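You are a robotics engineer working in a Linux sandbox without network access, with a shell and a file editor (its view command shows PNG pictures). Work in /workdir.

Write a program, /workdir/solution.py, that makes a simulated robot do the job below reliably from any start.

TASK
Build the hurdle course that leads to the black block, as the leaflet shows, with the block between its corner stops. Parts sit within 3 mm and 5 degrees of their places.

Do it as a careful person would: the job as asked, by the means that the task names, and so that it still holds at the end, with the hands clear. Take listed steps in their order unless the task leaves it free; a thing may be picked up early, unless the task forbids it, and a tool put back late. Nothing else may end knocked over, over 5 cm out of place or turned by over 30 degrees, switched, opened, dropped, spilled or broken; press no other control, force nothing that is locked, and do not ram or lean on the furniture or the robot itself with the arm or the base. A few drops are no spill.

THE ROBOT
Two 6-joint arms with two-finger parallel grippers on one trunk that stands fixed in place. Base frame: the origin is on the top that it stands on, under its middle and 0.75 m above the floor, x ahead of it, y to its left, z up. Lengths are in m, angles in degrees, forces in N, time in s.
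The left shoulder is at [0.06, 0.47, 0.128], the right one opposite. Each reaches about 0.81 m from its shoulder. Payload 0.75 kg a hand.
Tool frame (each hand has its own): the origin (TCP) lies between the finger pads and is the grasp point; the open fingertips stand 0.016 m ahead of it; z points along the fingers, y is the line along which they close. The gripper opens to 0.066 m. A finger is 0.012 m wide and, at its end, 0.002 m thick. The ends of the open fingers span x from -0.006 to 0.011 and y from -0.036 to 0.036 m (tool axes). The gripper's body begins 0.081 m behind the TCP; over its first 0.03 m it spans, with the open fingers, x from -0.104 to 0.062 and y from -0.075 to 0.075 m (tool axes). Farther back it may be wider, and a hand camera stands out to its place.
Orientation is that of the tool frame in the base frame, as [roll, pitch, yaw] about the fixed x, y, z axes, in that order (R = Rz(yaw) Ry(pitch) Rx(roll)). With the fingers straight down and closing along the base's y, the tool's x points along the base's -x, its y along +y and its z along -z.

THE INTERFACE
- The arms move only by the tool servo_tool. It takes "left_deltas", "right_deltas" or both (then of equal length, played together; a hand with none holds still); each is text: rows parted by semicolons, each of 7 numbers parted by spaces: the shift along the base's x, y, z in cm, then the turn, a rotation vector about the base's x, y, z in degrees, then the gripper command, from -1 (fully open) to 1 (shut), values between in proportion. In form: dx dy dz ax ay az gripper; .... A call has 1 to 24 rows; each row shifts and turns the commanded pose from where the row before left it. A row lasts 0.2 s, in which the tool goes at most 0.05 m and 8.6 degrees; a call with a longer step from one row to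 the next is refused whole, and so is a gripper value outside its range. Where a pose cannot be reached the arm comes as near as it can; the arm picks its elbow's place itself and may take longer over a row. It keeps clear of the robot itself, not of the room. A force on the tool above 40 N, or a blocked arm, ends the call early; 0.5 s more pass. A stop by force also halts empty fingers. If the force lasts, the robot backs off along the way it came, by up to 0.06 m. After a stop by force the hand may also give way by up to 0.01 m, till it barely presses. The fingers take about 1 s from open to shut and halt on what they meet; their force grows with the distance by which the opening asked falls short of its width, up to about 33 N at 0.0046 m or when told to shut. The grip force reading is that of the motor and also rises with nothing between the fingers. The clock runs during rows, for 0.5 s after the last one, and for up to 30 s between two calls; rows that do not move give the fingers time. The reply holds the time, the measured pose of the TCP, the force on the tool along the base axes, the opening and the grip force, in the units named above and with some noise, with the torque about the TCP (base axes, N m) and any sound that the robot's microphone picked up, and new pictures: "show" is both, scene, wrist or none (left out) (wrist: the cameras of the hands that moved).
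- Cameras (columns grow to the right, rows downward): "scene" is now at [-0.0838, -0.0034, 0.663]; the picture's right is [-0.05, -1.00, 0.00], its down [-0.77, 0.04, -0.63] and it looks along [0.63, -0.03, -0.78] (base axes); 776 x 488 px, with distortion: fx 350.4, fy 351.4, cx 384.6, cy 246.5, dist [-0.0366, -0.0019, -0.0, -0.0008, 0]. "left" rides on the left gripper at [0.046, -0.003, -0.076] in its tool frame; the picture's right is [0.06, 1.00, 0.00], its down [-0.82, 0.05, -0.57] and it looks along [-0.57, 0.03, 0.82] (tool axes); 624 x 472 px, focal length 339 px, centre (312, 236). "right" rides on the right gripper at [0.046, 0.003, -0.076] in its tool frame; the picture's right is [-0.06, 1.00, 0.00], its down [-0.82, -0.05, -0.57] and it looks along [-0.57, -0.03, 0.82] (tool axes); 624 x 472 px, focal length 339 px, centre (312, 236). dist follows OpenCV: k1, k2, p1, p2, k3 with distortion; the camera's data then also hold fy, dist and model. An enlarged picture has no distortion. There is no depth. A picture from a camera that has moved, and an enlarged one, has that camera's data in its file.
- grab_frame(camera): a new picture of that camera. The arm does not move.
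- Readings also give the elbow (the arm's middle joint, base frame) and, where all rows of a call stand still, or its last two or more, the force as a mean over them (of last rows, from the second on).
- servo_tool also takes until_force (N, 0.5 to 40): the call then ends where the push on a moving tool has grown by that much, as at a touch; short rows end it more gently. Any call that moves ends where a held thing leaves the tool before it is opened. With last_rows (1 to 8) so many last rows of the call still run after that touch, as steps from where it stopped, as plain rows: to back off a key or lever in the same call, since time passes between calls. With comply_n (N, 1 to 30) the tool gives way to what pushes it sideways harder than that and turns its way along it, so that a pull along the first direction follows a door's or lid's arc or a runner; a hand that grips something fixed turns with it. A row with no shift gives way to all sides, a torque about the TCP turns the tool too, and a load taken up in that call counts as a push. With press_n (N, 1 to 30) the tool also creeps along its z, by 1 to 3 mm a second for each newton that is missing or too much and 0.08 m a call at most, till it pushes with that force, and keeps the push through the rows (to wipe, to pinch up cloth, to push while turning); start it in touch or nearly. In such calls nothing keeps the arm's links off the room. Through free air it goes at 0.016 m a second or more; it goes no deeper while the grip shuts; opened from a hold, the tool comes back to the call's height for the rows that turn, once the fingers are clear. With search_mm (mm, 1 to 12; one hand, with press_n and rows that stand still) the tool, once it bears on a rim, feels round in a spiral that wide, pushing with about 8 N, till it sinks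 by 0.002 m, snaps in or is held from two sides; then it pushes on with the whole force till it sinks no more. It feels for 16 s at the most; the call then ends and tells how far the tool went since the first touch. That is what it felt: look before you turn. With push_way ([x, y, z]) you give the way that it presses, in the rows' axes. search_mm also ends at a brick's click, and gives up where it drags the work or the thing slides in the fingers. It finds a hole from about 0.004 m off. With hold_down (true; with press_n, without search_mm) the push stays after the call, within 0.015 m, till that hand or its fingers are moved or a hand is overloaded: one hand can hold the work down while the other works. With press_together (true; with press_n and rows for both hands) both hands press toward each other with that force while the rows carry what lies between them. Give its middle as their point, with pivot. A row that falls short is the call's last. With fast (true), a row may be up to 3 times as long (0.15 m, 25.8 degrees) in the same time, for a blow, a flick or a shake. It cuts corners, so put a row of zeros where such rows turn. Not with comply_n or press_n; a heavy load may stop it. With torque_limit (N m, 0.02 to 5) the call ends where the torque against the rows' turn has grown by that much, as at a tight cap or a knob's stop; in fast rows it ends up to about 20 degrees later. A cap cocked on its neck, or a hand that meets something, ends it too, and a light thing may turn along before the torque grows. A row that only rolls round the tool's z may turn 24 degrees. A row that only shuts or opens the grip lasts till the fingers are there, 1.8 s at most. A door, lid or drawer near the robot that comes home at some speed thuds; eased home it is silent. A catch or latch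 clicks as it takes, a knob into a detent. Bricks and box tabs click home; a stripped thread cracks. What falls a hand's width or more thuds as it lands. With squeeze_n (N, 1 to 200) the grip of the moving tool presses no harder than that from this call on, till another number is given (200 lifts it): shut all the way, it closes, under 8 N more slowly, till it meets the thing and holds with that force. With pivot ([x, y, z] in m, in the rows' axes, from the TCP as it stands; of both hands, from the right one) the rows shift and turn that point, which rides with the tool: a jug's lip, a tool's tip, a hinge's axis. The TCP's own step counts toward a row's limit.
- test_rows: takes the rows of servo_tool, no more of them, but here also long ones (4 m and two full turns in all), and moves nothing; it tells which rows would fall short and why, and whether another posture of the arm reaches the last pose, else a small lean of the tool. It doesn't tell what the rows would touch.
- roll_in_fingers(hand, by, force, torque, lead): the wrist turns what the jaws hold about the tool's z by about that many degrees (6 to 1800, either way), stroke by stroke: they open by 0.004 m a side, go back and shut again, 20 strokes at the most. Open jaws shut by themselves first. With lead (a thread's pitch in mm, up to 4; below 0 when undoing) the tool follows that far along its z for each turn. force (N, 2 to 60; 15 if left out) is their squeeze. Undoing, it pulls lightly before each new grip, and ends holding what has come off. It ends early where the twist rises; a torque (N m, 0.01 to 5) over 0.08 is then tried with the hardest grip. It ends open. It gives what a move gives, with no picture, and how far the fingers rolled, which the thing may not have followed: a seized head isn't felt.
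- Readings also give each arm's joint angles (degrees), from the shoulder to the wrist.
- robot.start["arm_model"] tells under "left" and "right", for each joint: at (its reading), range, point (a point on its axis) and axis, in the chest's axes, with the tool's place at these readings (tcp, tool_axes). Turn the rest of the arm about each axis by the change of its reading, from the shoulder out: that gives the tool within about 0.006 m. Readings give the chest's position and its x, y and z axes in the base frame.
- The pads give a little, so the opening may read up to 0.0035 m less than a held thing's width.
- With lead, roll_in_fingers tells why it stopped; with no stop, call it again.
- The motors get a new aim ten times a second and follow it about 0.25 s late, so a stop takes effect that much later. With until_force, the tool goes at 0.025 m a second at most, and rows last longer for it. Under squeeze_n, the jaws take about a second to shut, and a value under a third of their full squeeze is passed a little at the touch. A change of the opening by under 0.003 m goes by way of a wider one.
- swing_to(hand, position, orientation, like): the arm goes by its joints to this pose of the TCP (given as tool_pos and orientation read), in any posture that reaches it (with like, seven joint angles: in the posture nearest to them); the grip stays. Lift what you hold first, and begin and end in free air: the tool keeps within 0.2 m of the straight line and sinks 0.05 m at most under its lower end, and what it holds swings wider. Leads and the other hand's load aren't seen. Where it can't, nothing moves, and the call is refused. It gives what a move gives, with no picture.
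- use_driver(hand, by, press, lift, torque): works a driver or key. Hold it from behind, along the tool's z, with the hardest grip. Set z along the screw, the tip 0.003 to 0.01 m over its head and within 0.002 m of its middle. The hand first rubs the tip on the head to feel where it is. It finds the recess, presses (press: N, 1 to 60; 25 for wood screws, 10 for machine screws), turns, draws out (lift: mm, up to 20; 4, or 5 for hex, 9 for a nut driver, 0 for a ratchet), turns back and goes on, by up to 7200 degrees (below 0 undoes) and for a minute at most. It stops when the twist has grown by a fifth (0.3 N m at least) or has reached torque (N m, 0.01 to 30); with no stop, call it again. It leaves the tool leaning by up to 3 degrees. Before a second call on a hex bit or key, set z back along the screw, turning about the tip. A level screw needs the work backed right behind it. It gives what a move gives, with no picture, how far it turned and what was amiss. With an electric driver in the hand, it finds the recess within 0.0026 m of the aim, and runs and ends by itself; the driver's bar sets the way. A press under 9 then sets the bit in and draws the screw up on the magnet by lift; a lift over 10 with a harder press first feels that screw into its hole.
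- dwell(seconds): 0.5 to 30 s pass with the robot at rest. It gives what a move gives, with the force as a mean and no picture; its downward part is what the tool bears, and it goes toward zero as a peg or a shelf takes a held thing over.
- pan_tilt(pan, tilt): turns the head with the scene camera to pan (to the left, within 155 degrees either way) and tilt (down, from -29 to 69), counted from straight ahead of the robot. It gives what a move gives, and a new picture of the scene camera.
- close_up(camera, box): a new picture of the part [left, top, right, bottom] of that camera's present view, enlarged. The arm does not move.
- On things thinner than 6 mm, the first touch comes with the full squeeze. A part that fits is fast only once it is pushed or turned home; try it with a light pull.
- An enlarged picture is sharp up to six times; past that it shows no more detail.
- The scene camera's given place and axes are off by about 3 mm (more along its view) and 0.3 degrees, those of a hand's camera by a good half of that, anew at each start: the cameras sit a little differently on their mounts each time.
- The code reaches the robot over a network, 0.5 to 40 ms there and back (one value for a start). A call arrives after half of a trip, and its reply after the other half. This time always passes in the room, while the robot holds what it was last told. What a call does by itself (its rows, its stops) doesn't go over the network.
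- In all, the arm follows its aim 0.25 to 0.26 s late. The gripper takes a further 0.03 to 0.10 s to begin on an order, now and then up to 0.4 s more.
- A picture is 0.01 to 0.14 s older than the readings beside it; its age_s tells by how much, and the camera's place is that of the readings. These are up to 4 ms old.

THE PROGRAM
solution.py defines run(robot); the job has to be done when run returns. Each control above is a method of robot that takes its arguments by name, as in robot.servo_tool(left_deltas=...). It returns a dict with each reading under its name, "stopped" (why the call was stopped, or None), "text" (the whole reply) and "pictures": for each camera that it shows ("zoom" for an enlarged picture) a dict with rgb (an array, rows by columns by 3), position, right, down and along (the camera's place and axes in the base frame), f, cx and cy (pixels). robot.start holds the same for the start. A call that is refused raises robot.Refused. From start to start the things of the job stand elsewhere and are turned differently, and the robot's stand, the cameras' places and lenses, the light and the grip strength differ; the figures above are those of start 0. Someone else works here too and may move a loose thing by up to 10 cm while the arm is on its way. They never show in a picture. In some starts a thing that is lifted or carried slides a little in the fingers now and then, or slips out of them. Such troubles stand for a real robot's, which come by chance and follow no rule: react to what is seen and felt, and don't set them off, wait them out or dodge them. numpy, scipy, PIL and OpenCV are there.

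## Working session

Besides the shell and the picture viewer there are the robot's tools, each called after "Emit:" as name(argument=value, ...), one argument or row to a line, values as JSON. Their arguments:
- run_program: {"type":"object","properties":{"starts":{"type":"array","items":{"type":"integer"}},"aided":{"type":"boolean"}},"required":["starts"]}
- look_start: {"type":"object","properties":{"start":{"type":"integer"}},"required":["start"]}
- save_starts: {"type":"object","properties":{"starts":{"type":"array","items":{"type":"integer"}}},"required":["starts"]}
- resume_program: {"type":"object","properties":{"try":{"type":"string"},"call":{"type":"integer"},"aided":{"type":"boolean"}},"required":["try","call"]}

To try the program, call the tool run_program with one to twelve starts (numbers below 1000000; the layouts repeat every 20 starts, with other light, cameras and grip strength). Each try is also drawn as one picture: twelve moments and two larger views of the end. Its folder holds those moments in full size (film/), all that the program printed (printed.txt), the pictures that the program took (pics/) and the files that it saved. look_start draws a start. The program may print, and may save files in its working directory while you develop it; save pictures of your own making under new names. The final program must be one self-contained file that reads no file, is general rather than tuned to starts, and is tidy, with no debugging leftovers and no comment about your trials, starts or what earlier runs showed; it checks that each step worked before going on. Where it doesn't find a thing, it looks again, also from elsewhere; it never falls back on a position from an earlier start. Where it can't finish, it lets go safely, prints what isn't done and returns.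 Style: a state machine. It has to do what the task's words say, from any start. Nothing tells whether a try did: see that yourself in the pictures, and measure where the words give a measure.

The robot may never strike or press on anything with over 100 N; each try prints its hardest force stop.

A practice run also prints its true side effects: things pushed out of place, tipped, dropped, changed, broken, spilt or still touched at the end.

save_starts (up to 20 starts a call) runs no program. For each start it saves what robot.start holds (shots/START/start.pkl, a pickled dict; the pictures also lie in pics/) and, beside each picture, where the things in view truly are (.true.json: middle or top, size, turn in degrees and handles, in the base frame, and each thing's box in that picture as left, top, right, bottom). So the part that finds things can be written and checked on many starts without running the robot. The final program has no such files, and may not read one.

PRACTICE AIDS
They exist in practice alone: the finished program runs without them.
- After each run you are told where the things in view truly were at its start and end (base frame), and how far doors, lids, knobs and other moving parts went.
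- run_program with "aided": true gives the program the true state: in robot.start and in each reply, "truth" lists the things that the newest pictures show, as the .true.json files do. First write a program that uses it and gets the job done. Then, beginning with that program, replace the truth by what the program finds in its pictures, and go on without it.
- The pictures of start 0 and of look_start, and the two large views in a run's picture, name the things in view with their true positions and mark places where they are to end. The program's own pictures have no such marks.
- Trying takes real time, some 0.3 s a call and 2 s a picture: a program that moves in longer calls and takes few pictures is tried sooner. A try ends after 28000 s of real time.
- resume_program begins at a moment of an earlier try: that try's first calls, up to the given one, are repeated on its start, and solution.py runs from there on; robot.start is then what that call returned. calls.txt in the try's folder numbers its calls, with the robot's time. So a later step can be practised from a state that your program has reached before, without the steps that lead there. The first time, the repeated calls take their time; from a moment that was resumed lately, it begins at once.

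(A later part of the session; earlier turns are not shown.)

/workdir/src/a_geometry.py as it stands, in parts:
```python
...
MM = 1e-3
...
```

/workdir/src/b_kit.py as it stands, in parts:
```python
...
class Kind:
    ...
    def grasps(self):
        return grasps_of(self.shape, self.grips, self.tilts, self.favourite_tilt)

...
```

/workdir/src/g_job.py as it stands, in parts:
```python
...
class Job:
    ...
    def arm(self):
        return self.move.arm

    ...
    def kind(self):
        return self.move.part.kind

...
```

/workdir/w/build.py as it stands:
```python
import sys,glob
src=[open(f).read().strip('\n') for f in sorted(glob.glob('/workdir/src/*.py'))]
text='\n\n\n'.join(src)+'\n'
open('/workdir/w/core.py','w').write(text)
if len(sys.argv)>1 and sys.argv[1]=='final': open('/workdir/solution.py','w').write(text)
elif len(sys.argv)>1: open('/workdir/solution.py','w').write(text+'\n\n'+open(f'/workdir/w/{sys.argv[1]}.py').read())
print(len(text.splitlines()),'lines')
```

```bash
        self.camera, self.white = told_pose(self.picture), white_of(self.picture)
        camera = self.find_plate(self.overview())
        if camera is not None:
            self.camera = camera
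        return camera is not None

    def find_plate(self, view):
        """Finds the plate by its marks; gives the head camera's pose as they show it, or None."""
        cell = 2 * MM
        ground = np.moveaxis(np.mgrid[-0.1:0.8:cell, -0.7:0.7:cell, PLATE_TOP:1], 0, -1)[:, :, 0]
'''),
('''        if sighting.match < 0.6 or sighting.count < 100:
            return False
        drift = self.camera @ inverse(sighting.frame)
        self.plate = pose((*apply(drift @ plate, (0, 0, 0))[:2], 0)) @ turn(2, np.arctan2(*(drift @ plate)[1::-1, 0]))
        self.camera = self.plate @ inverse(plate) @ sighting.frame
        self.floors = [(PLATE.solids[0], self.plate)]
        return True
''','''        if sighting.match < (0.35 if self.goals else 0.6) or sighting.count < 80:
            return None
        seen = self.camera @ inverse(sighting.frame) @ plate
        self.plate = pose((*seen[:2, 3], 0)) @ turn(2, np.arctan2(seen[1, 0], seen[0, 0]))
        self.goals = course_goals(self.plate)
        return self.plate @ inverse(plate) @ sighting.frame

    def plate_stays(self, view):
        """Whether the plate's marks show where they are expected."""
        seen, found, ends, normals = mark_edges(view.behind(self.solids()[1:]), self.plate, 3)
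        gaps = abs(((ends - view.project(apply(self.plate, MARK_POINTS))) * normals).sum(1))
        return (found & (gaps < 1.2)).sum() >= 0.4 * seen.sum()
'''),
('''    def find_fixtures(self):
        """Finds the kit boards with their holders, and the things that stand at the back."""
        view = self.overview()
        view.screens = list(self.floors)
''','''    def find_fixtures(self, view):
        """Finds the kit boards with their holders, and the things that stand at the back."""
        self.floors, self.fixtures = [(PLATE.solids[0], self.plate)], list(self.ROBOT)
        view = view.behind(self.floors)
'''),
('fit.match < 0.42 or fit.count < 15','fit.match < 0.42 or fit.hits.sum() < 15'),
('fit.match < 0.45 or fit.count < 20','fit.match < 0.45 or fit.hits.sum() < 20'),
('''and np.linalg.norm(point[:2]) < 0.95 and point[0] > -0.1:''','''and np.linalg.norm(point - self.plate[:3, 3]) < self.RANGE:'''),
('''    ROBOT = [(Solid(''','''    RANGE = 0.66
    ROBOT = [(Solid('''),
('def find_part(self, kind, view, look_at, hand=()):','def find_part(self, kind, view, look_at):'),
('''        view.screens = self.fixtures + list(hand)
''','''        view = view.behind(self.fixtures)
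'''),
])
s=open('src/e_world.py').read()
s=s[:s.index('        view.screens = self.fixtures + [entry for other')]+'''        seen = view.behind(self.fixtures + [entry for other in self.parts if other is not part
                                            for entry in other.solids]).shows(points)
        return sample(view.colour(shape.colour), view.project(points[seen])).mean() if seen.mean() > 0.2 else None

    def find_seated(self, goal, view, look_at):
        """Adds the part that sits in or close to a goal, if a wide view shows one there."""
        part, shape = Part(goal.kind, goal.frame), goal.kind.shape
        if (self.coverage(part, view) or 0) > 0.6:
            close = look_at(part.centre, shape.size * 1.2, self.solids())
            fit = fit_part(shape, goal.frame, [close], np.r_[0.02, 0.02, 0.1, 0.004, 0.004, 0.0005])
            if fit.match > 0.55:
                self.parts.append(Part(goal.kind, goal.frame if sits_in(goal, fit.frame) else fit.frame, close))

    def gather(self, view, look_at):
        """Looks in a wide view for the parts that are missing; look_at takes a close view with the same camera."""
        for kind in sorted(KINDS, key=lambda kind: -kind.shape.size * (kind is not BAR)):
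            for goal in self.goals:
                if goal.kind is kind and self.missing(kind) and not self.part_in(goal):
                    self.find_seated(goal, view, look_at)
            while self.missing(kind) and self.find_part(kind, view, look_at):
                pass

    def survey(self):
        """With the head camera: forgets the parts that are gone and looks for all that are missing."""
        view = self.overview()
        gone = [part for part in self.parts for share in [self.coverage(part, view)] if share is not None and share < 0.6]
        self.parts = [part for part in self.parts if part not in gone]
        moved = not self.plate_stays(view) and self.find_plate(view) is not None
        if moved or len(gone) > 1 or not self.floors:
            self.find_fixtures(view)
        self.gather(view, self.look_at)

    # ---- the state of the course

    def missing(self, kind):
        return sum(part.kind is kind for part in self.parts) < kind.count

    def part_in(self, goal):
        """The known part that sits in a goal, or None."""
        return next((part for part in self.parts if part.kind is goal.kind and sits_in(goal, part.frame)), None)

    def open_goals(self):
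        """The goals of the leaflet's first unfinished step."""
        left = [goal for goal in self.goals if not self.part_in(goal)]
        return [goal for goal in left if goal.step == left[0].step]

    def loose_parts(self, kinds=KINDS):
        seated = [self.part_in(goal) for goal in self.goals]
        return [part for part in self.parts if part.kind in kinds and part not in seated]
'''
s=s.replace("in a view (1 if it is hidden).","in a view (None if it is hidden).")
open('src/e_world.py','w').write(s)
sub('src/d_arm.py',[('''    def look(self, screens=(), point=None, half_width=None):''','''    def look(self, point=None, half_width=None, screens=()):''')])
E
cat > src/g_job.py <<'E'
# ---------------------------------------------------------------- the job

class State(Enum):
    SET_UP = auto()
    CALIBRATE = auto()
    SURVEY = auto()
    CHOOSE = auto()
    SEARCH = auto()
    INSPECT = auto()
    GRASP = auto()
    CARRY = auto()
    SEAT = auto()
    RELEASE = auto()
    VERIFY = auto()
    RECOVER = auto()
    FINISH = auto()
    DONE = auto()


SEAT_OFFSETS = np.array([(0, 0, 0)] * 3 + [(1, 0, 0), (0, 1, 0), (-1, 0, 0), (0, -1, 0),
                                           (1.4, 1.4, 0), (-1.4, 1.4, 0), (-1.4, -1.4, 0), (1.4, -1.4, 0)]) * MM
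SEARCH_POINTS = [(x, y, 0) for y in (-0.15, 0.15, -0.45, 0.45) for x in (-0.12, 0.12)]
SEATED_DOUBT = np.r_[0.05, 0.05, 0.1, 0.003, 0.003, 0.003]
HELD_DOUBT = np.r_[0.7 * DEG, 4 * DEG, 0.7 * DEG, 2 * MM, 0.8 * MM, 2 * MM]
TRIES_PER_STEP, TRIES_PER_GOAL, MOST_INTERRUPTIONS = 6, 5, 40


def parking_pose(side):
    way = 1 if side == 'left' else -1
    return pose((0.1, 0.72 * way, 0.28)) @ turn(2, (180 + 60 * way) * DEG) @ turn(0, np.pi)


def looking_pose(arm, point, distance, slant, heading, lean):
    """The tool pose whose camera sees a point at a distance, slant off the fingers' direction."""
    rotation = turn(2, heading) @ turn(1, np.pi - lean)
    ray = rotation[:3, :3] @ (-np.sin(slant), 0, np.cos(slant))
    return shifted(rotation, point - ray * distance - apply(rotation, arm.mount[:3, 3]))


class Job:
    """The state machine. Each state's method does its step, checks it and returns the next state."""

    def __init__(self, robot):
        self.robot, self.world = robot, World(robot)
        self.arms = [Arm(robot, side) for side in SHOULDERS]
        self.rng = np.random.default_rng(1)
        self.tries, self.failed_tools = Counter(), []
        self.move = self.held = self.place = self.release_opening = None
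        self.state = State.SET_UP

    def run(self):
        while self.state is not State.DONE:
            self.state = self.step()
        if not self.world.goals:
            print('Not done: the whole course, as its plate was not found.')
        for goal in self.world.goals:
            if not self.world.part_in(goal):
                print(f'Not done: {goal.name}.')

    def step(self):
        try:
            return getattr(self, self.state.name.lower())()
        except (Interrupted, self.robot.Refused, ValueError, IndexError, cv2.error) as trouble:
            print(f'{self.state.name.capitalize()} was interrupted: {trouble}')
            return State.DONE if self.tried('interruption') > MOST_INTERRUPTIONS + 5 else State.RECOVER

    # ---- helpers

    @property
    def arm(self):
        return self.move.arm

    @property
    def kind(self):
        return self.move.part.kind

    def tried(self, what):
        """Counts one more try of something and tells how many there have been."""
        self.tries[what] += 1
        return self.tries[what]

    def travel(self, arm, tool, load=np.zeros((0, 3))):
        """Takes an arm to a tool pose over everything that is known to stand on the table."""
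        end = arm.solve(tool)
        if abs(end - arm.joints).max() > 2 * DEG:
            cloud = np.vstack([BODY_CLOUD, finger_cloud(arm.opening), load])
            legs = find_path(arm, end, cloud, Relief(self.world.solids()))
            if legs is None:
                raise Interrupted('no free way')
            arm.follow(legs, FAST)

    def park(self, but=None):
        for arm in self.arms:
            if arm is not but:
                if np.linalg.norm(arm.tool[:3, 3] - parking_pose(arm.side)[:3, 3]) > 0.04:
                    self.travel(arm, parking_pose(arm.side))
                if not arm.synced:
                    arm.swing(parking_pose(arm.side))

    def spread_fingers(self, arm, tool, least):
        """Opens the fingers, fully if there is room for that at a tool pose, so that they hide less."""
        roomy = Relief(self.world.solids()).room(tool[None], finger_cloud(OPEN))[0] >= 3 * MM
        opening = OPEN if roomy else least
        if abs(arm.opening - opening) > 3 * MM:
            arm.set_opening(opening)

    def viewing_poses(self, arm, points, nearest, farthest):
        """Safe tool poses, spread over the arm's range, from which its camera sees one of the points."""
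        uniform = self.rng.uniform
        tools = np.array([looking_pose(arm, self.rng.choice(points), uniform(nearest, farthest), uniform(18, 50) * DEG,
                                       uniform(-np.pi, np.pi), uniform(-25, 35) * DEG) for _ in range(1500)])
        able = within_limits(arm.solve(tools)) & within_limits(arm.solve(shifted(tools, 0.03 * UP)))
        tools = tools[able & (tools[:, 2, 3] < 0.24)][:400]
        cloud, relief = np.vstack([BODY_CLOUD, finger_cloud(OPEN)]), Relief(self.world.solids())
        for shift in np.array([(0, 0, -45), (20, 20, -20), (20, -20, -20), (-20, 20, -20), (-20, -20, -20)]) * MM:
            tools = tools[relief.room(shifted(tools, shift), cloud) == Relief.MARGINS[-1]]
        return tools

    def hover_over(self, point, nearest, farthest):
        """Takes the arm that gets the nearest and steepest clear view of a point there; None if neither can."""
        found = []
        solids = [(solid, inverse(frame)) for solid, frame in self.world.solids()
                  if solid.depth(apply(inverse(frame), point)) < -12 * MM]
        for arm in self.arms:
            for tool in self.viewing_poses(arm, [point], nearest, farthest)[:60]:
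                eye = apply(tool, arm.mount[:3, 3])
                if all(solid.pierced(apply(into, eye), apply(into, [point]), 5 * MM)[0] > 1 for solid, into in solids):
                    found.append((angle_between(eye - point, UP) + np.linalg.norm(eye - point) / nearest, arm, tool))
        if not found:
            return None
        _, arm, tool = min(found, key=lambda entry: entry[0])
        self.park(but=arm)
        self.travel(arm, tool)
        self.spread_fingers(arm, tool, arm.opening)
        return arm

    def close_view(self, arm, part):
        return arm.look(part.centre, part.kind.shape.size + 12 * MM, self.world.solids(without=part))

    def learn(self, arm, least):
        """Measures the hand camera's pose on the plate and, if enough marks show, refines the arm's model."""
        view, doubt = arm.look(screens=self.world.solids()[1:]), arm.camera_doubt()
        if doubt[:3].max() > 0.4 * DEG or doubt[3:].max() > 2 * MM:
            view.frame = search_camera(view, self.world.plate, np.repeat([doubt[:3].max(), doubt[3:].max()], 3), self.rng)
        sighting = sight_plate([view], self.world.plate, doubt * 3)
        if sighting.match > 0.6 and sighting.count > least:
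            arm.learn(sighting)

    # ---- getting ready

    def set_up(self):
        for arm in self.arms:
            arm.swing(parking_pose(arm.side))
        if not any(self.world.turn_head(pan, tilt) for pan, tilt in ((0, 52), (0, 62), (25, 50), (-25, 50), (0, 40))):
            return State.DONE
        self.world.survey()
        return State.CALIBRATE

    def calibrate(self):
        """Shows the plate to each hand's camera from the poses that tell the most about its arm."""
        points = apply(self.world.plate, self.rng.uniform((-0.03, -0.1, PLATE_TOP), (0.03, 0.1, PLATE_TOP), (50, 3)))
        for arm in self.arms:
            self.park(but=arm)
            tools = self.viewing_poses(arm, points, 0.17, 0.42)
            while len(tools) and len(arm.sightings) < 9 and self.tried(('calibration', arm.side)) < 20:
                cameras, slopes = arm.camera_slopes(arm.solve(tools))
                distances = np.linalg.norm(cameras[:, :3, 3] - self.world.plate[:3, 3], axis=1)
                slopes = slopes / MODEL_NOISE[:, None] / np.maximum(1, distances / 0.25)[:, None, None] ** 2
                gain = np.linalg.slogdet(np.eye(6) + slopes @ arm.doubt @ np.swapaxes(slopes, 1, 2))[1]
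                gain -= 0.3 * abs(arm.solve(tools) - arm.joints).max(1)
                if not arm.sightings:
                    gain = -abs(distances - 0.25) - abs(cameras[:, 2, 2] + 0.95)
                self.travel(arm, tools[gain.argmax()])
                tools = np.delete(tools, gain.argmax(), 0)
                self.learn(arm, 60)
        self.tried('calibrated')
        if min(len(arm.sightings) for arm in self.arms) < 4:
            print('The hand cameras could not be calibrated on the plate.')
            return State.FINISH
        return State.SURVEY

    # ---- deciding

    def survey(self):
        self.park()
        self.world.survey()
        return State.CHOOSE

    def aversion(self, arm, tools):
        """Extra cost for grasps like those that have failed."""
        costs = np.zeros(tools.shape[:-2])
        for failed in self.failed_tools:
            costs += 2.0 * ((np.linalg.norm(tools[..., :3, 3] - failed[:3, 3], axis=-1) < 12 * MM)
                            & ((tools[..., :3, :3] * failed[:3, :3]).sum((-1, -2)) > 1 + 2 * np.cos(25 * DEG)))
        return costs

    def choose(self):
        goals = self.world.open_goals()
        if not goals:
            return State.VERIFY
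        allowed = TRIES_PER_STEP + TRIES_PER_GOAL * sum(goal.step == goals[0].step for goal in self.world.goals)
        if self.tried(('step', goals[0].step)) > allowed:
            return State.FINISH
        self.move = plan(self.world, self.arms, self.world.loose_parts([goals[0].kind]), goals, self.aversion)
        if self.move is None and self.tries['search']:
            self.move = plan_clearing(self.world, self.arms, goals, self.aversion)
        self.tries['look'] = self.tries['carry'] = self.tries['search'] = 0
        return State.INSPECT if self.move else State.SEARCH

    def search(self):
        """Looks from the hands: at the parts that seem impossible to take, and all over the table for missing ones."""
        kind = self.world.open_goals()[0].kind
        self.tried('search')
        for part in self.world.loose_parts([kind]):
            arm = self.hover_over(part.centre, 0.13, 0.26)
            if arm and not self.world.remeasure(part, self.close_view(arm, part)):
                self.world.parts.remove(part)
        for point in SEARCH_POINTS:
            if self.world.missing(kind):
                arm = self.hover_over(apply(self.world.plate, point + self.rng.uniform(-0.05, 0.05, 3) * (1, 1, 0)), 0.28, 0.4)
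                if arm:
                    self.world.gather(arm.look(), arm.look)
        return State.CHOOSE

    # ---- taking a part

    def inspect(self):
        """Hovers over the part, measures it with the hand's camera and plans the grasp anew."""
        arm, part, here = self.arm, self.move.part, self.move.tool
        hover = backed(here, self.kind.grasps.backs[self.move.grasp])
        self.park(but=arm)
        self.spread_fingers(arm, hover, self.move.opening)
        self.travel(arm, hover)
        if not self.world.remeasure(part, self.close_view(arm, part)):
            print(f'The {self.kind.name} is not where it was.')
            return self.forget(part)
        if part not in self.world.loose_parts():
            return State.CHOOSE

        def aversion(other, tools):
            turned = (tools[..., :3, :3] * here[:3, :3]).sum((-1, -2)) < 1 + 2 * np.cos(15 * DEG)
            return self.aversion(other, tools) + 1.0 * turned + 2.0 * (other is not arm)

        move = cheapest_move(part, self.arms, self.move.places, Relief(self.world.solids(without=part)), aversion)
        if move is None or move.cost > self.move.cost + 3 or self.tried('look') > 4:
            return State.CHOOSE
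        self.move, step = move, difference(here, move.tool)
        close = move.arm is arm and np.linalg.norm(step[:3]) < 22 * DEG and np.linalg.norm(step[3:]) < 12 * MM
        return State.GRASP if close else State.INSPECT

    def forget(self, part):
        """Clears the view, so that a part whose pose is in doubt is looked for anew."""
        self.park()
        self.world.parts.remove(part)
        return State.SURVEY

    def grasp(self):
        arm, move, grasps = self.arm, self.move, self.kind.grasps
        width, back = grasps.widths[move.grasp], grasps.backs[move.grasp]
        arm.grip = float(np.clip(1 - 2 * move.opening / OPEN, -1, 1))
        for distance in (back - 8 * MM, back - 18 * MM):
            arm.glide(backed(move.tool, distance))
        arm.settle(backed(move.tool, back - 18 * MM), (1.3 * MM, 2 * MM))
        arm.glide(move.tool, free=False)
        if np.linalg.norm(arm.tool[:3, 3] - move.tool[:3, 3]) < 4.5 * MM:
            arm.settle(move.tool, (1.2 * MM, 1.2 * MM))
            arm.set_opening(0)
        if not width - 5 * MM < arm.opening < width + 2.5 * MM:
            print(f'The fingers did not get hold of the {self.kind.name}.')
            self.failed_tools.append(move.tool)
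            arm.set_opening(move.opening)
            arm.glide(backed(arm.tool, back), free=False)
            return self.forget(move.part)
        self.held = self.squared_up(inverse(arm.tool) @ move.part.frame)
        self.world.parts.remove(move.part)
        arm.glide(shifted(arm.tool, LIFT * UP), GENTLE, free=False)
        return State.CARRY

    def squared_up(self, held):
        """A part's pose in the tool frame after the fingers have centred it and lined it up with their pads."""
        planned = inverse(self.move.tool) @ self.move.part.frame
        pivot = inverse(planned)[:3, 3]
        return nudged(planned, difference(planned, held, pivot) * (0, 1, 0, 1, 0, 1), pivot)

    def holds(self):
        return self.held is not None and self.arm.opening > self.kind.grasps.widths[self.move.grasp] / 2

    def measure_held(self):
        """Updates where the part sits in the hand, from the hand's camera and the head's."""
        if not self.holds():
            raise Interrupted(f'the {self.kind.name} slipped out')
        arm, shape = self.arm, self.kind.shape
        centre = apply(arm.tool @ self.held, shape.centre)
        views = near, far = arm.look(centre, shape.size + 7 * MM), self.world.look_at(centre, shape.size * 1.2)
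        into = inverse(arm.tool)
        fingers = hand_solids(np.eye(4), arm.opening + 3.7 * MM)
        around = [(solid, into @ frame) for solid, frame in self.world.solids()]
        near.frame, near.screens, near.slack = arm.mount, fingers[:2] + around, 0.1 * MM
        far.frame, far.screens, far.slack = into @ far.frame, fingers + around + arm.link_solids(into), 1.0 * MM
        fit = fit_held(self.kind, self.held, views)
        if fit.match > 0.45:
            self.held = fit.frame

    # ---- putting it down

    def carry(self):
        """Picks the best place for the part as it is held and takes it there."""
        arm, kind, part = self.arm, self.kind, self.move.part
        self.measure_held()
        relief, tool = Relief(self.world.solids()), inverse(self.held)
        grasp = Grasps(tool[None], kind.grasps.widths[[self.move.grasp]], np.array([grasp_back(kind.shape, tool)]), np.zeros(1))

        def best_of(places):
            costs = place_costs(arm, kind, grasp, places, relief)[:, 0]
            return places[costs.argmin()] if np.isfinite(costs).any() else None

        place = best_of(self.move.places) if self.tried('carry') <= 2 else None
        if place is None:
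            place = best_of(waystations(self.world, relief, part, self.arms)) or Place(part.frame, 0.0, None, part.frame)
        frames = place.frame @ np.array(kind.symmetries)
        costs, openings = rate(arm, grasp, frames, relief)
        twin = costs[0].argmin()
        self.place = Place(frames[twin], 0.0, place.goal, place.settled)
        self.release_opening = max(openings[0, twin], grasp.widths[0] + 7 * MM)
        self.travel(arm, shifted(self.place.frame @ tool, LIFT * UP), apply(self.held, kind.shape.cloud))
        return State.SEAT

    def aim(self):
        """The tool pose, as the arm's model counts, that puts the part in its place."""
        arm = self.arm
        self.measure_held()
        target = self.place.frame @ inverse(self.held)
        if self.place.goal:
            view = arm.look(screens=self.world.solids()[1:] + Part(self.kind, arm.tool @ self.held).solids)
            sighting = sight_plate([view], self.world.plate, np.repeat([0.15 * DEG, 0.8 * MM], 3), (6, 4, 2, 2))
            if sighting.match > 0.5 and sighting.count > 8:
                target = view.frame @ inverse(sighting.frame) @ target
        return target

    def push_home(self, target):
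        """Lowers the part in one steady way, as the joints follow best then; tells whether it went all the way in."""
        arm, sinks = self.arm, self.kind.sinks
        foot = apply(self.held, (0, 0, -PEG_LENGTH if PEG in self.kind.shape.solids else 0))
        for clearance in (12 * MM, 7 * MM, 3 * MM):
            arm.glide(shifted(target, (sinks + clearance) * UP))
        arm.settle(shifted(target, (sinks + 3 * MM) * UP), (0.8 * MM, 2 * MM), foot)
        arm.glide(shifted(target, -1.5 * MM * UP), GENTLE, free=False)
        for push in (3 * MM, 5 * MM):
            miss = difference(target, arm.tool, foot)[3:]
            if 1.5 * MM < miss[2] < sinks - 4 * MM:
                arm.glide(shifted(target, (miss[0], miss[1], -push)), GENTLE, free=False)
        return difference(target, arm.tool, foot)[5] < 3 * MM

    def seat(self):
        """Sets the part down on a free spot, or into its goal, feeling round that if it doesn't go in."""
        arm = self.arm
        if not self.place.goal:
            target = self.aim()
            for clearance in (12 * MM, 4 * MM):
                arm.glide(shifted(target, clearance * UP))
            arm.glide(target, GENTLE, free=False)
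            return State.RELEASE
        for offset in SEAT_OFFSETS:
            if self.push_home(shifted(self.aim(), offset)):
                return State.RELEASE
            arm.glide(shifted(arm.tool, 12 * MM * UP), GENTLE, free=False)
            arm.glide(shifted(self.place.frame @ inverse(self.held), (self.kind.sinks + 17 * MM) * UP))
        print(f'The {self.place.goal.name} did not go in.')
        self.tries['carry'] += 2
        return State.CARRY

    def release(self):
        arm, kind, place = self.arm, self.kind, self.place
        back = grasp_back(kind.shape, inverse(self.held))
        part, self.held = Part(kind, place.frame if place.goal else place.settled), None
        self.world.parts.append(part)
        arm.set_opening(self.release_opening)
        arm.glide(backed(arm.tool, back), free=False)
        self.spread_fingers(arm, arm.tool, arm.opening)
        if place.goal:
            self.learn(arm, 15)
            self.check(arm, part, place.goal)
        elif not self.world.remeasure(part, self.close_view(arm, part)):
            return self.forget(part)
        return State.SURVEY

    def check(self, arm, part, goal):
        """Looks from a hand whether a part sits in its goal, and notes it if not."""
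        fit = fit_part(part.kind.shape, part.frame, [self.close_view(arm, part)], SEATED_DOUBT)
        if fit.counts.sum() > 20 and (fit.match < 0.5 or not sits_in(goal, fit.frame)):
            print(f'The {goal.name} does not sit right.')
            part.frame = fit.frame
            if fit.match < 0.5:
                self.forget(part)

    # ---- ending

    def verify(self):
        """Takes a close look at each part of the course, and a second one from a hand where it seems off."""
        if self.tried('verification') > 3:
            return State.FINISH
        self.park()
        doubtful = []
        for goal in self.world.goals:
            part = self.world.part_in(goal)
            view = self.world.look_at(part.centre, part.kind.shape.size * 1.2, self.world.solids(without=part))
            fit = fit_part(part.kind.shape, part.frame, [view], SEATED_DOUBT * (0.4, 0.4, 0.4, 1, 1, 0.2))
            if fit.counts.sum() > 20 and (fit.match < 0.5 or not sits_in(goal, fit.frame)):
                doubtful.append((part, goal))
        for part, goal in doubtful:
            arm = self.hover_over(part.centre, 0.13, 0.26)
            if arm:
                self.learn(arm, 15)
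                self.check(arm, part, goal)
        return State.SURVEY if self.world.open_goals() else State.FINISH

    def recover(self):
        """After an interruption: gets the hands clear and goes on with the part that is held, if any."""
        for arm in self.arms:
            if arm.command is None:
                arm.regain()
        if not self.holds():
            self.held = None
        for arm in self.arms:
            carrying = self.held is not None and arm is self.arm
            if not carrying and arm.grip == 1:
                arm.set_opening(arm.opening + 14 * MM)
            if arm.tool[2, 3] < 0.2:
                arm.back_off(25 * MM * (UP if carrying else -arm.tool[:3, 2]))
        if self.held is not None and (self.tries['carry'] > 5 or self.tries['interruption'] > MOST_INTERRUPTIONS):
            return self.put_down()
        if self.tries['interruption'] > MOST_INTERRUPTIONS:
            return State.FINISH
        if self.held is not None:
            return State.CARRY
        return State.SURVEY if self.tries['calibrated'] else State.CALIBRATE if self.world.floors else State.SET_UP

    def put_down(self):
        """Lowers the part that is held onto whatever lies under it."""
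        arm, frame = self.arm, self.arm.tool @ self.held
        points = np.vstack([apply(frame, self.kind.shape.cloud), apply(arm.tool, finger_cloud(arm.opening)),
                            apply(arm.tool, BODY_CLOUD)])
        drop = (points[:, 2] - Relief(self.world.solids()).heights_under(points)).min() - MM
        frame = shifted(frame, -drop * UP)
        self.place, self.release_opening = Place(frame, 0.0, None, frame), arm.opening + 10 * MM
        arm.glide(frame @ inverse(self.held), free=False)
        return State.RELEASE

    def finish(self):
        self.park()
        return State.DONE


def run(robot):
    Job(robot).run()
E
python - <<'E'
exec(open('/dev/stdin').read()) if 0 else None
def sub(path, pairs):
    s=open(path).read()
    for a,b in pairs:
        assert s.count(a)==1,(path,a,s.count(a))
        s=s.replace(a,b)
    open(path,'w').write(s)
sub('/workdir/src/e_world.py',[
('''    def room_of(self, points):''','''    def heights_under(self, points):
        return self.maps[2].ravel()[self.cells(points)] * self.LEVEL

    def room_of(self, points):'''),
('''class World:''','''def fit_held(kind, held, views):
    """The pose of a part between the fingers, where it may have slid or swung; a cone's turn only shows at its peg."""
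    def best_of(guesses, sigma):
        fits = [fit_part(kind.shape, guess, views, sigma) for guess in guesses]
        return max(fits, key=lambda fit: fit.match * fit.hits.sum() ** 0.3)

    fit = best_of([held], HELD_DOUBT)
    if fit.match < 0.6:
        guesses = [nudged(held, np.r_[0, tilt * DEG, 0, x * MM, 0, z * MM], inverse(held)[:3, 3])
                   for tilt in (-14, 0, 14) for x in (-7, 0, 7) for z in (-6, 0, 6, 12)]
        fit = best_of([fit.frame] + guesses, HELD_DOUBT * (1, 2, 1, 2, 1, 2))
    if kind is CONE:
        fit = best_of([fit.frame @ turn(2, twist * DEG) for twist in (0, 15, -15, 30, -30, 45)], HELD_DOUBT / 2)
    return fit


class World:'''),
('''@dataclass(eq=False)
class Part:''','''SEATED_DOUBT = np.r_[0.05, 0.05, 0.1, 0.003, 0.003, 0.003]
HELD_DOUBT = np.r_[0.7 * DEG, 4 * DEG, 0.7 * DEG, 2 * MM, 0.8 * MM, 2 * MM]


@dataclass(eq=False)
class Part:'''),
])
sub('/workdir/src/g_job.py',[('''SEATED_DOUBT = np.r_[0.05, 0.05, 0.1, 0.003, 0.003, 0.003]
HELD_DOUBT = np.r_[0.7 * DEG, 4 * DEG, 0.7 * DEG, 2 * MM, 0.8 * MM, 2 * MM]
''','')])
sub('/workdir/src/f_plan.py',[
('''def waystations(world, relief, part, arms, ends):
    """Spots and poses in which a part can be put down on its way, priced by the cheapest way on from there."""
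    kind, places = part.kind, []
''','''def waystations(world, relief, part, arms):
    """Spots and poses in which a part can be put down on its way, priced by the cheapest way on from there."""
    kind, places = part.kind, []
    ends = [Place(goal.frame, 0.0, goal) for goal in world.goals if goal.kind is kind and not world.part_in(goal)]
    ends = [end for end in ends if end.goal.step == ends[0].goal.step]
'''),
('''def rising(''','''def gap_between(one, other):
    """The distance between two parts, seen from above."""
    first, second = (apply(part.frame, part.kind.shape.cloud)[:, :2] for part in (one, other))
    return cKDTree(first).query(second)[0].min()


def plan(world, arms, parts, goals, aversion):
    """The cheapest move of one of the parts toward a free goal, by way of a regrasp where that is better."""
    blockers = {goal: [part for part in world.loose_parts() if gap_between(part, Part(goal.kind, goal.frame)) < 3 * MM]
                for goal in goals}
    ends = {part: [Place(goal.frame, 0.0, goal) for goal in goals if set(blockers[goal]) <= {part}] for part in parts}
    reliefs = {part: Relief(world.solids(without=part)) for part in parts if ends[part]}
    moves = [cheapest_move(part, arms, ends[part], relief, aversion) for part, relief in reliefs.items()]
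    if not any(move and move.cost < 7 for move in moves):
        moves += [cheapest_move(part, arms, ends[part] + waystations(world, relief, part, arms), relief, aversion)
                  for part, relief in reliefs.items()]
    return min(filter(None, moves), key=lambda move: move.cost, default=None)


def plan_clearing(world, arms, goals, aversion):
    """A move that takes a loose part away from the goals or from the parts that belong there, or None."""
    wanted = world.loose_parts([goals[0].kind]) + [Part(goal.kind, goal.frame) for goal in goals]
    gaps = {part: min(gap_between(part, other) for other in wanted if other is not part) for part in world.loose_parts()}
    for part in sorted((part for part in gaps if gaps[part] < 0.06), key=gaps.get):
        relief = Relief(world.solids(without=part))
        places = [place for place in waystations(world, relief, part, arms)
                  if all(gap_between(Part(part.kind, place.settled), other) > 0.06 for other in wanted if other is not part)]
        move = cheapest_move(part, arms, places, relief, aversion) if places else None
        if move:
            return move
    return None


def rising('''),
])
sub('/workdir/src/a_geometry.py',[('from scipy.spatial import ConvexHull','from scipy.spatial import ConvexHull, cKDTree')])
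sub('/workdir/w/dev.py',[
('''Job.log = lambda s, *w: log(*[fmt(x) if isinstance(x, np.ndarray) and x.shape == (6,) else x for x in w])
''','''@wrap(Job, 'push_home')
def _(s, old, target):
    k = len(MOVES); n = REC.n; ok = old(s, target); foot = apply(s.held, (0, 0, -PEG_LENGTH if PEG in s.kind.shape.solids else 0))
    log('  push', ok, ' '.join(('' if m[5] else '*') + str((difference(target, m[8], foot)[3:] / MM).round(1)).replace('  ', ' ') for m in MOVES[k:])); return ok
@wrap(Job, 'check')
def _(s, old, arm, part, goal):
    before = part.frame; old(s, arm, part, goal); f = LASTFIT['fit']
    log('  check', goal.name, f.match, f.hits, fmt(difference(before, f.frame, part.kind.shape.centre)))
    draw_fit('chk', part.kind.shape, f.frame, LASTFIT['views'])
'''),
('free, stride, end - s.joints))','free, stride, end - s.joints, s.tool))'),
("f.matches and np.array(f.matches), f.count,","f.matches, f.hits,"),
("""    before = s.held; f = old(s, *a)
    log('  held', np.array(f.matches), f.count, fmt(difference(before, s.held, s.kind.shape.centre)), 'sd', fmt(f.spread), truth_gap""","""    before = s.held; old(s, *a); f = LASTFIT['held']
    log('  held', f.matches, f.hits, fmt(difference(before, s.held, s.kind.shape.centre)), 'w', s.arm.opening / MM, truth_gap"""),
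("LASTFIT['views']); return f\n_sight_plate","LASTFIT['views'])\n_fit_held = fit_held\ndef fit_held(*a):\n    LASTFIT['held'] = _fit_held(*a); return LASTFIT['held']\n_sight_plate"),
("for g in JOB.goals)","for g in JOB.world.goals)"),
("""    LASTFIT['views'] = views; LASTFIT['fit'] = f; return f""" [4:],"""LASTFIT['views'] = views; LASTFIT['fit'] = f
    if JOB.state is State.VERIFY: log('  verify', shape.colour, f.match, f.counts, fmt(difference(guess, f.frame, shape.centre)))
    return f"""),
("""            log(st.name, '->', JOB.state.name, note)
""","""            log(st.name, '->', JOB.state.name, note)
            if st is State.SET_UP:
                pickle.dump(dict(job=freeze(JOB, {}), start=REC.start, n=REC.n), open('st/%04d_%s.pkl' % (REC.n, JOB.state.name), 'wb'))
                if CFG.get('setup_only'): break
"""),
("""    except Exception:
        log(""","""        for g in JOB.world.goals:
            if not JOB.world.part_in(g) and JOB.state is State.DONE: print('Not done:', g.name)
    except Exception:
        log("""),
("""    log('PRINT', *a); _print(*a, **k)""","""    log('PRINT', *a); _print(*a, **k)
    if sys.exc_info()[0] and not issubclass(sys.exc_info()[0], (Interrupted, REC.Refused)): log(traceback.format_exc())"""),
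])
E
python w/build.py dev && python -m pyflakes w/core.py 2>&1 | head; cd w && python -c "
from core import *
for k in KINDS: print(k.name,len(k.grasps.costs), np.unique(k.grasps.widths.round(4),return_counts=True))"
```

```text
2116 lines
python3.13: No module named pyflakes
corner stop 512 (array([0.0115, 0.0119, 0.028 , 0.0384]), array([ 72,  80, 288,  72]))
block 119 (array([0.0506]), array([119]))
blue post 398 (array([0.018]), array([398]))
yellow post 428 (array([0.018]), array([428]))
green post 432 (array([0.018]), array([432]))
start cone 360 (array([0.026]), array([360]))
bar 88 (array([0.012]), array([88]))
```

```bash
cd /workdir && python - <<'E'
def sub(path, pairs):
    s=open(path).read()
    for a,b in pairs:
        assert s.count(a)==1,(path,a,s.count(a))
        s=s.replace(a,b)
    open(path,'w').write(s)
sub('src/g_job.py',[("self.arm.opening > self.kind.grasps.widths[self.move.grasp] / 2","self.arm.opening > 5 * MM")])
E
rm -rf runs/002* runs/003* runs/004* runs/008* runs/010* runs/011*; echo '{"setup_only":1}' > w/cfg.json; python w/build.py dev
```

```text
2116 lines
```

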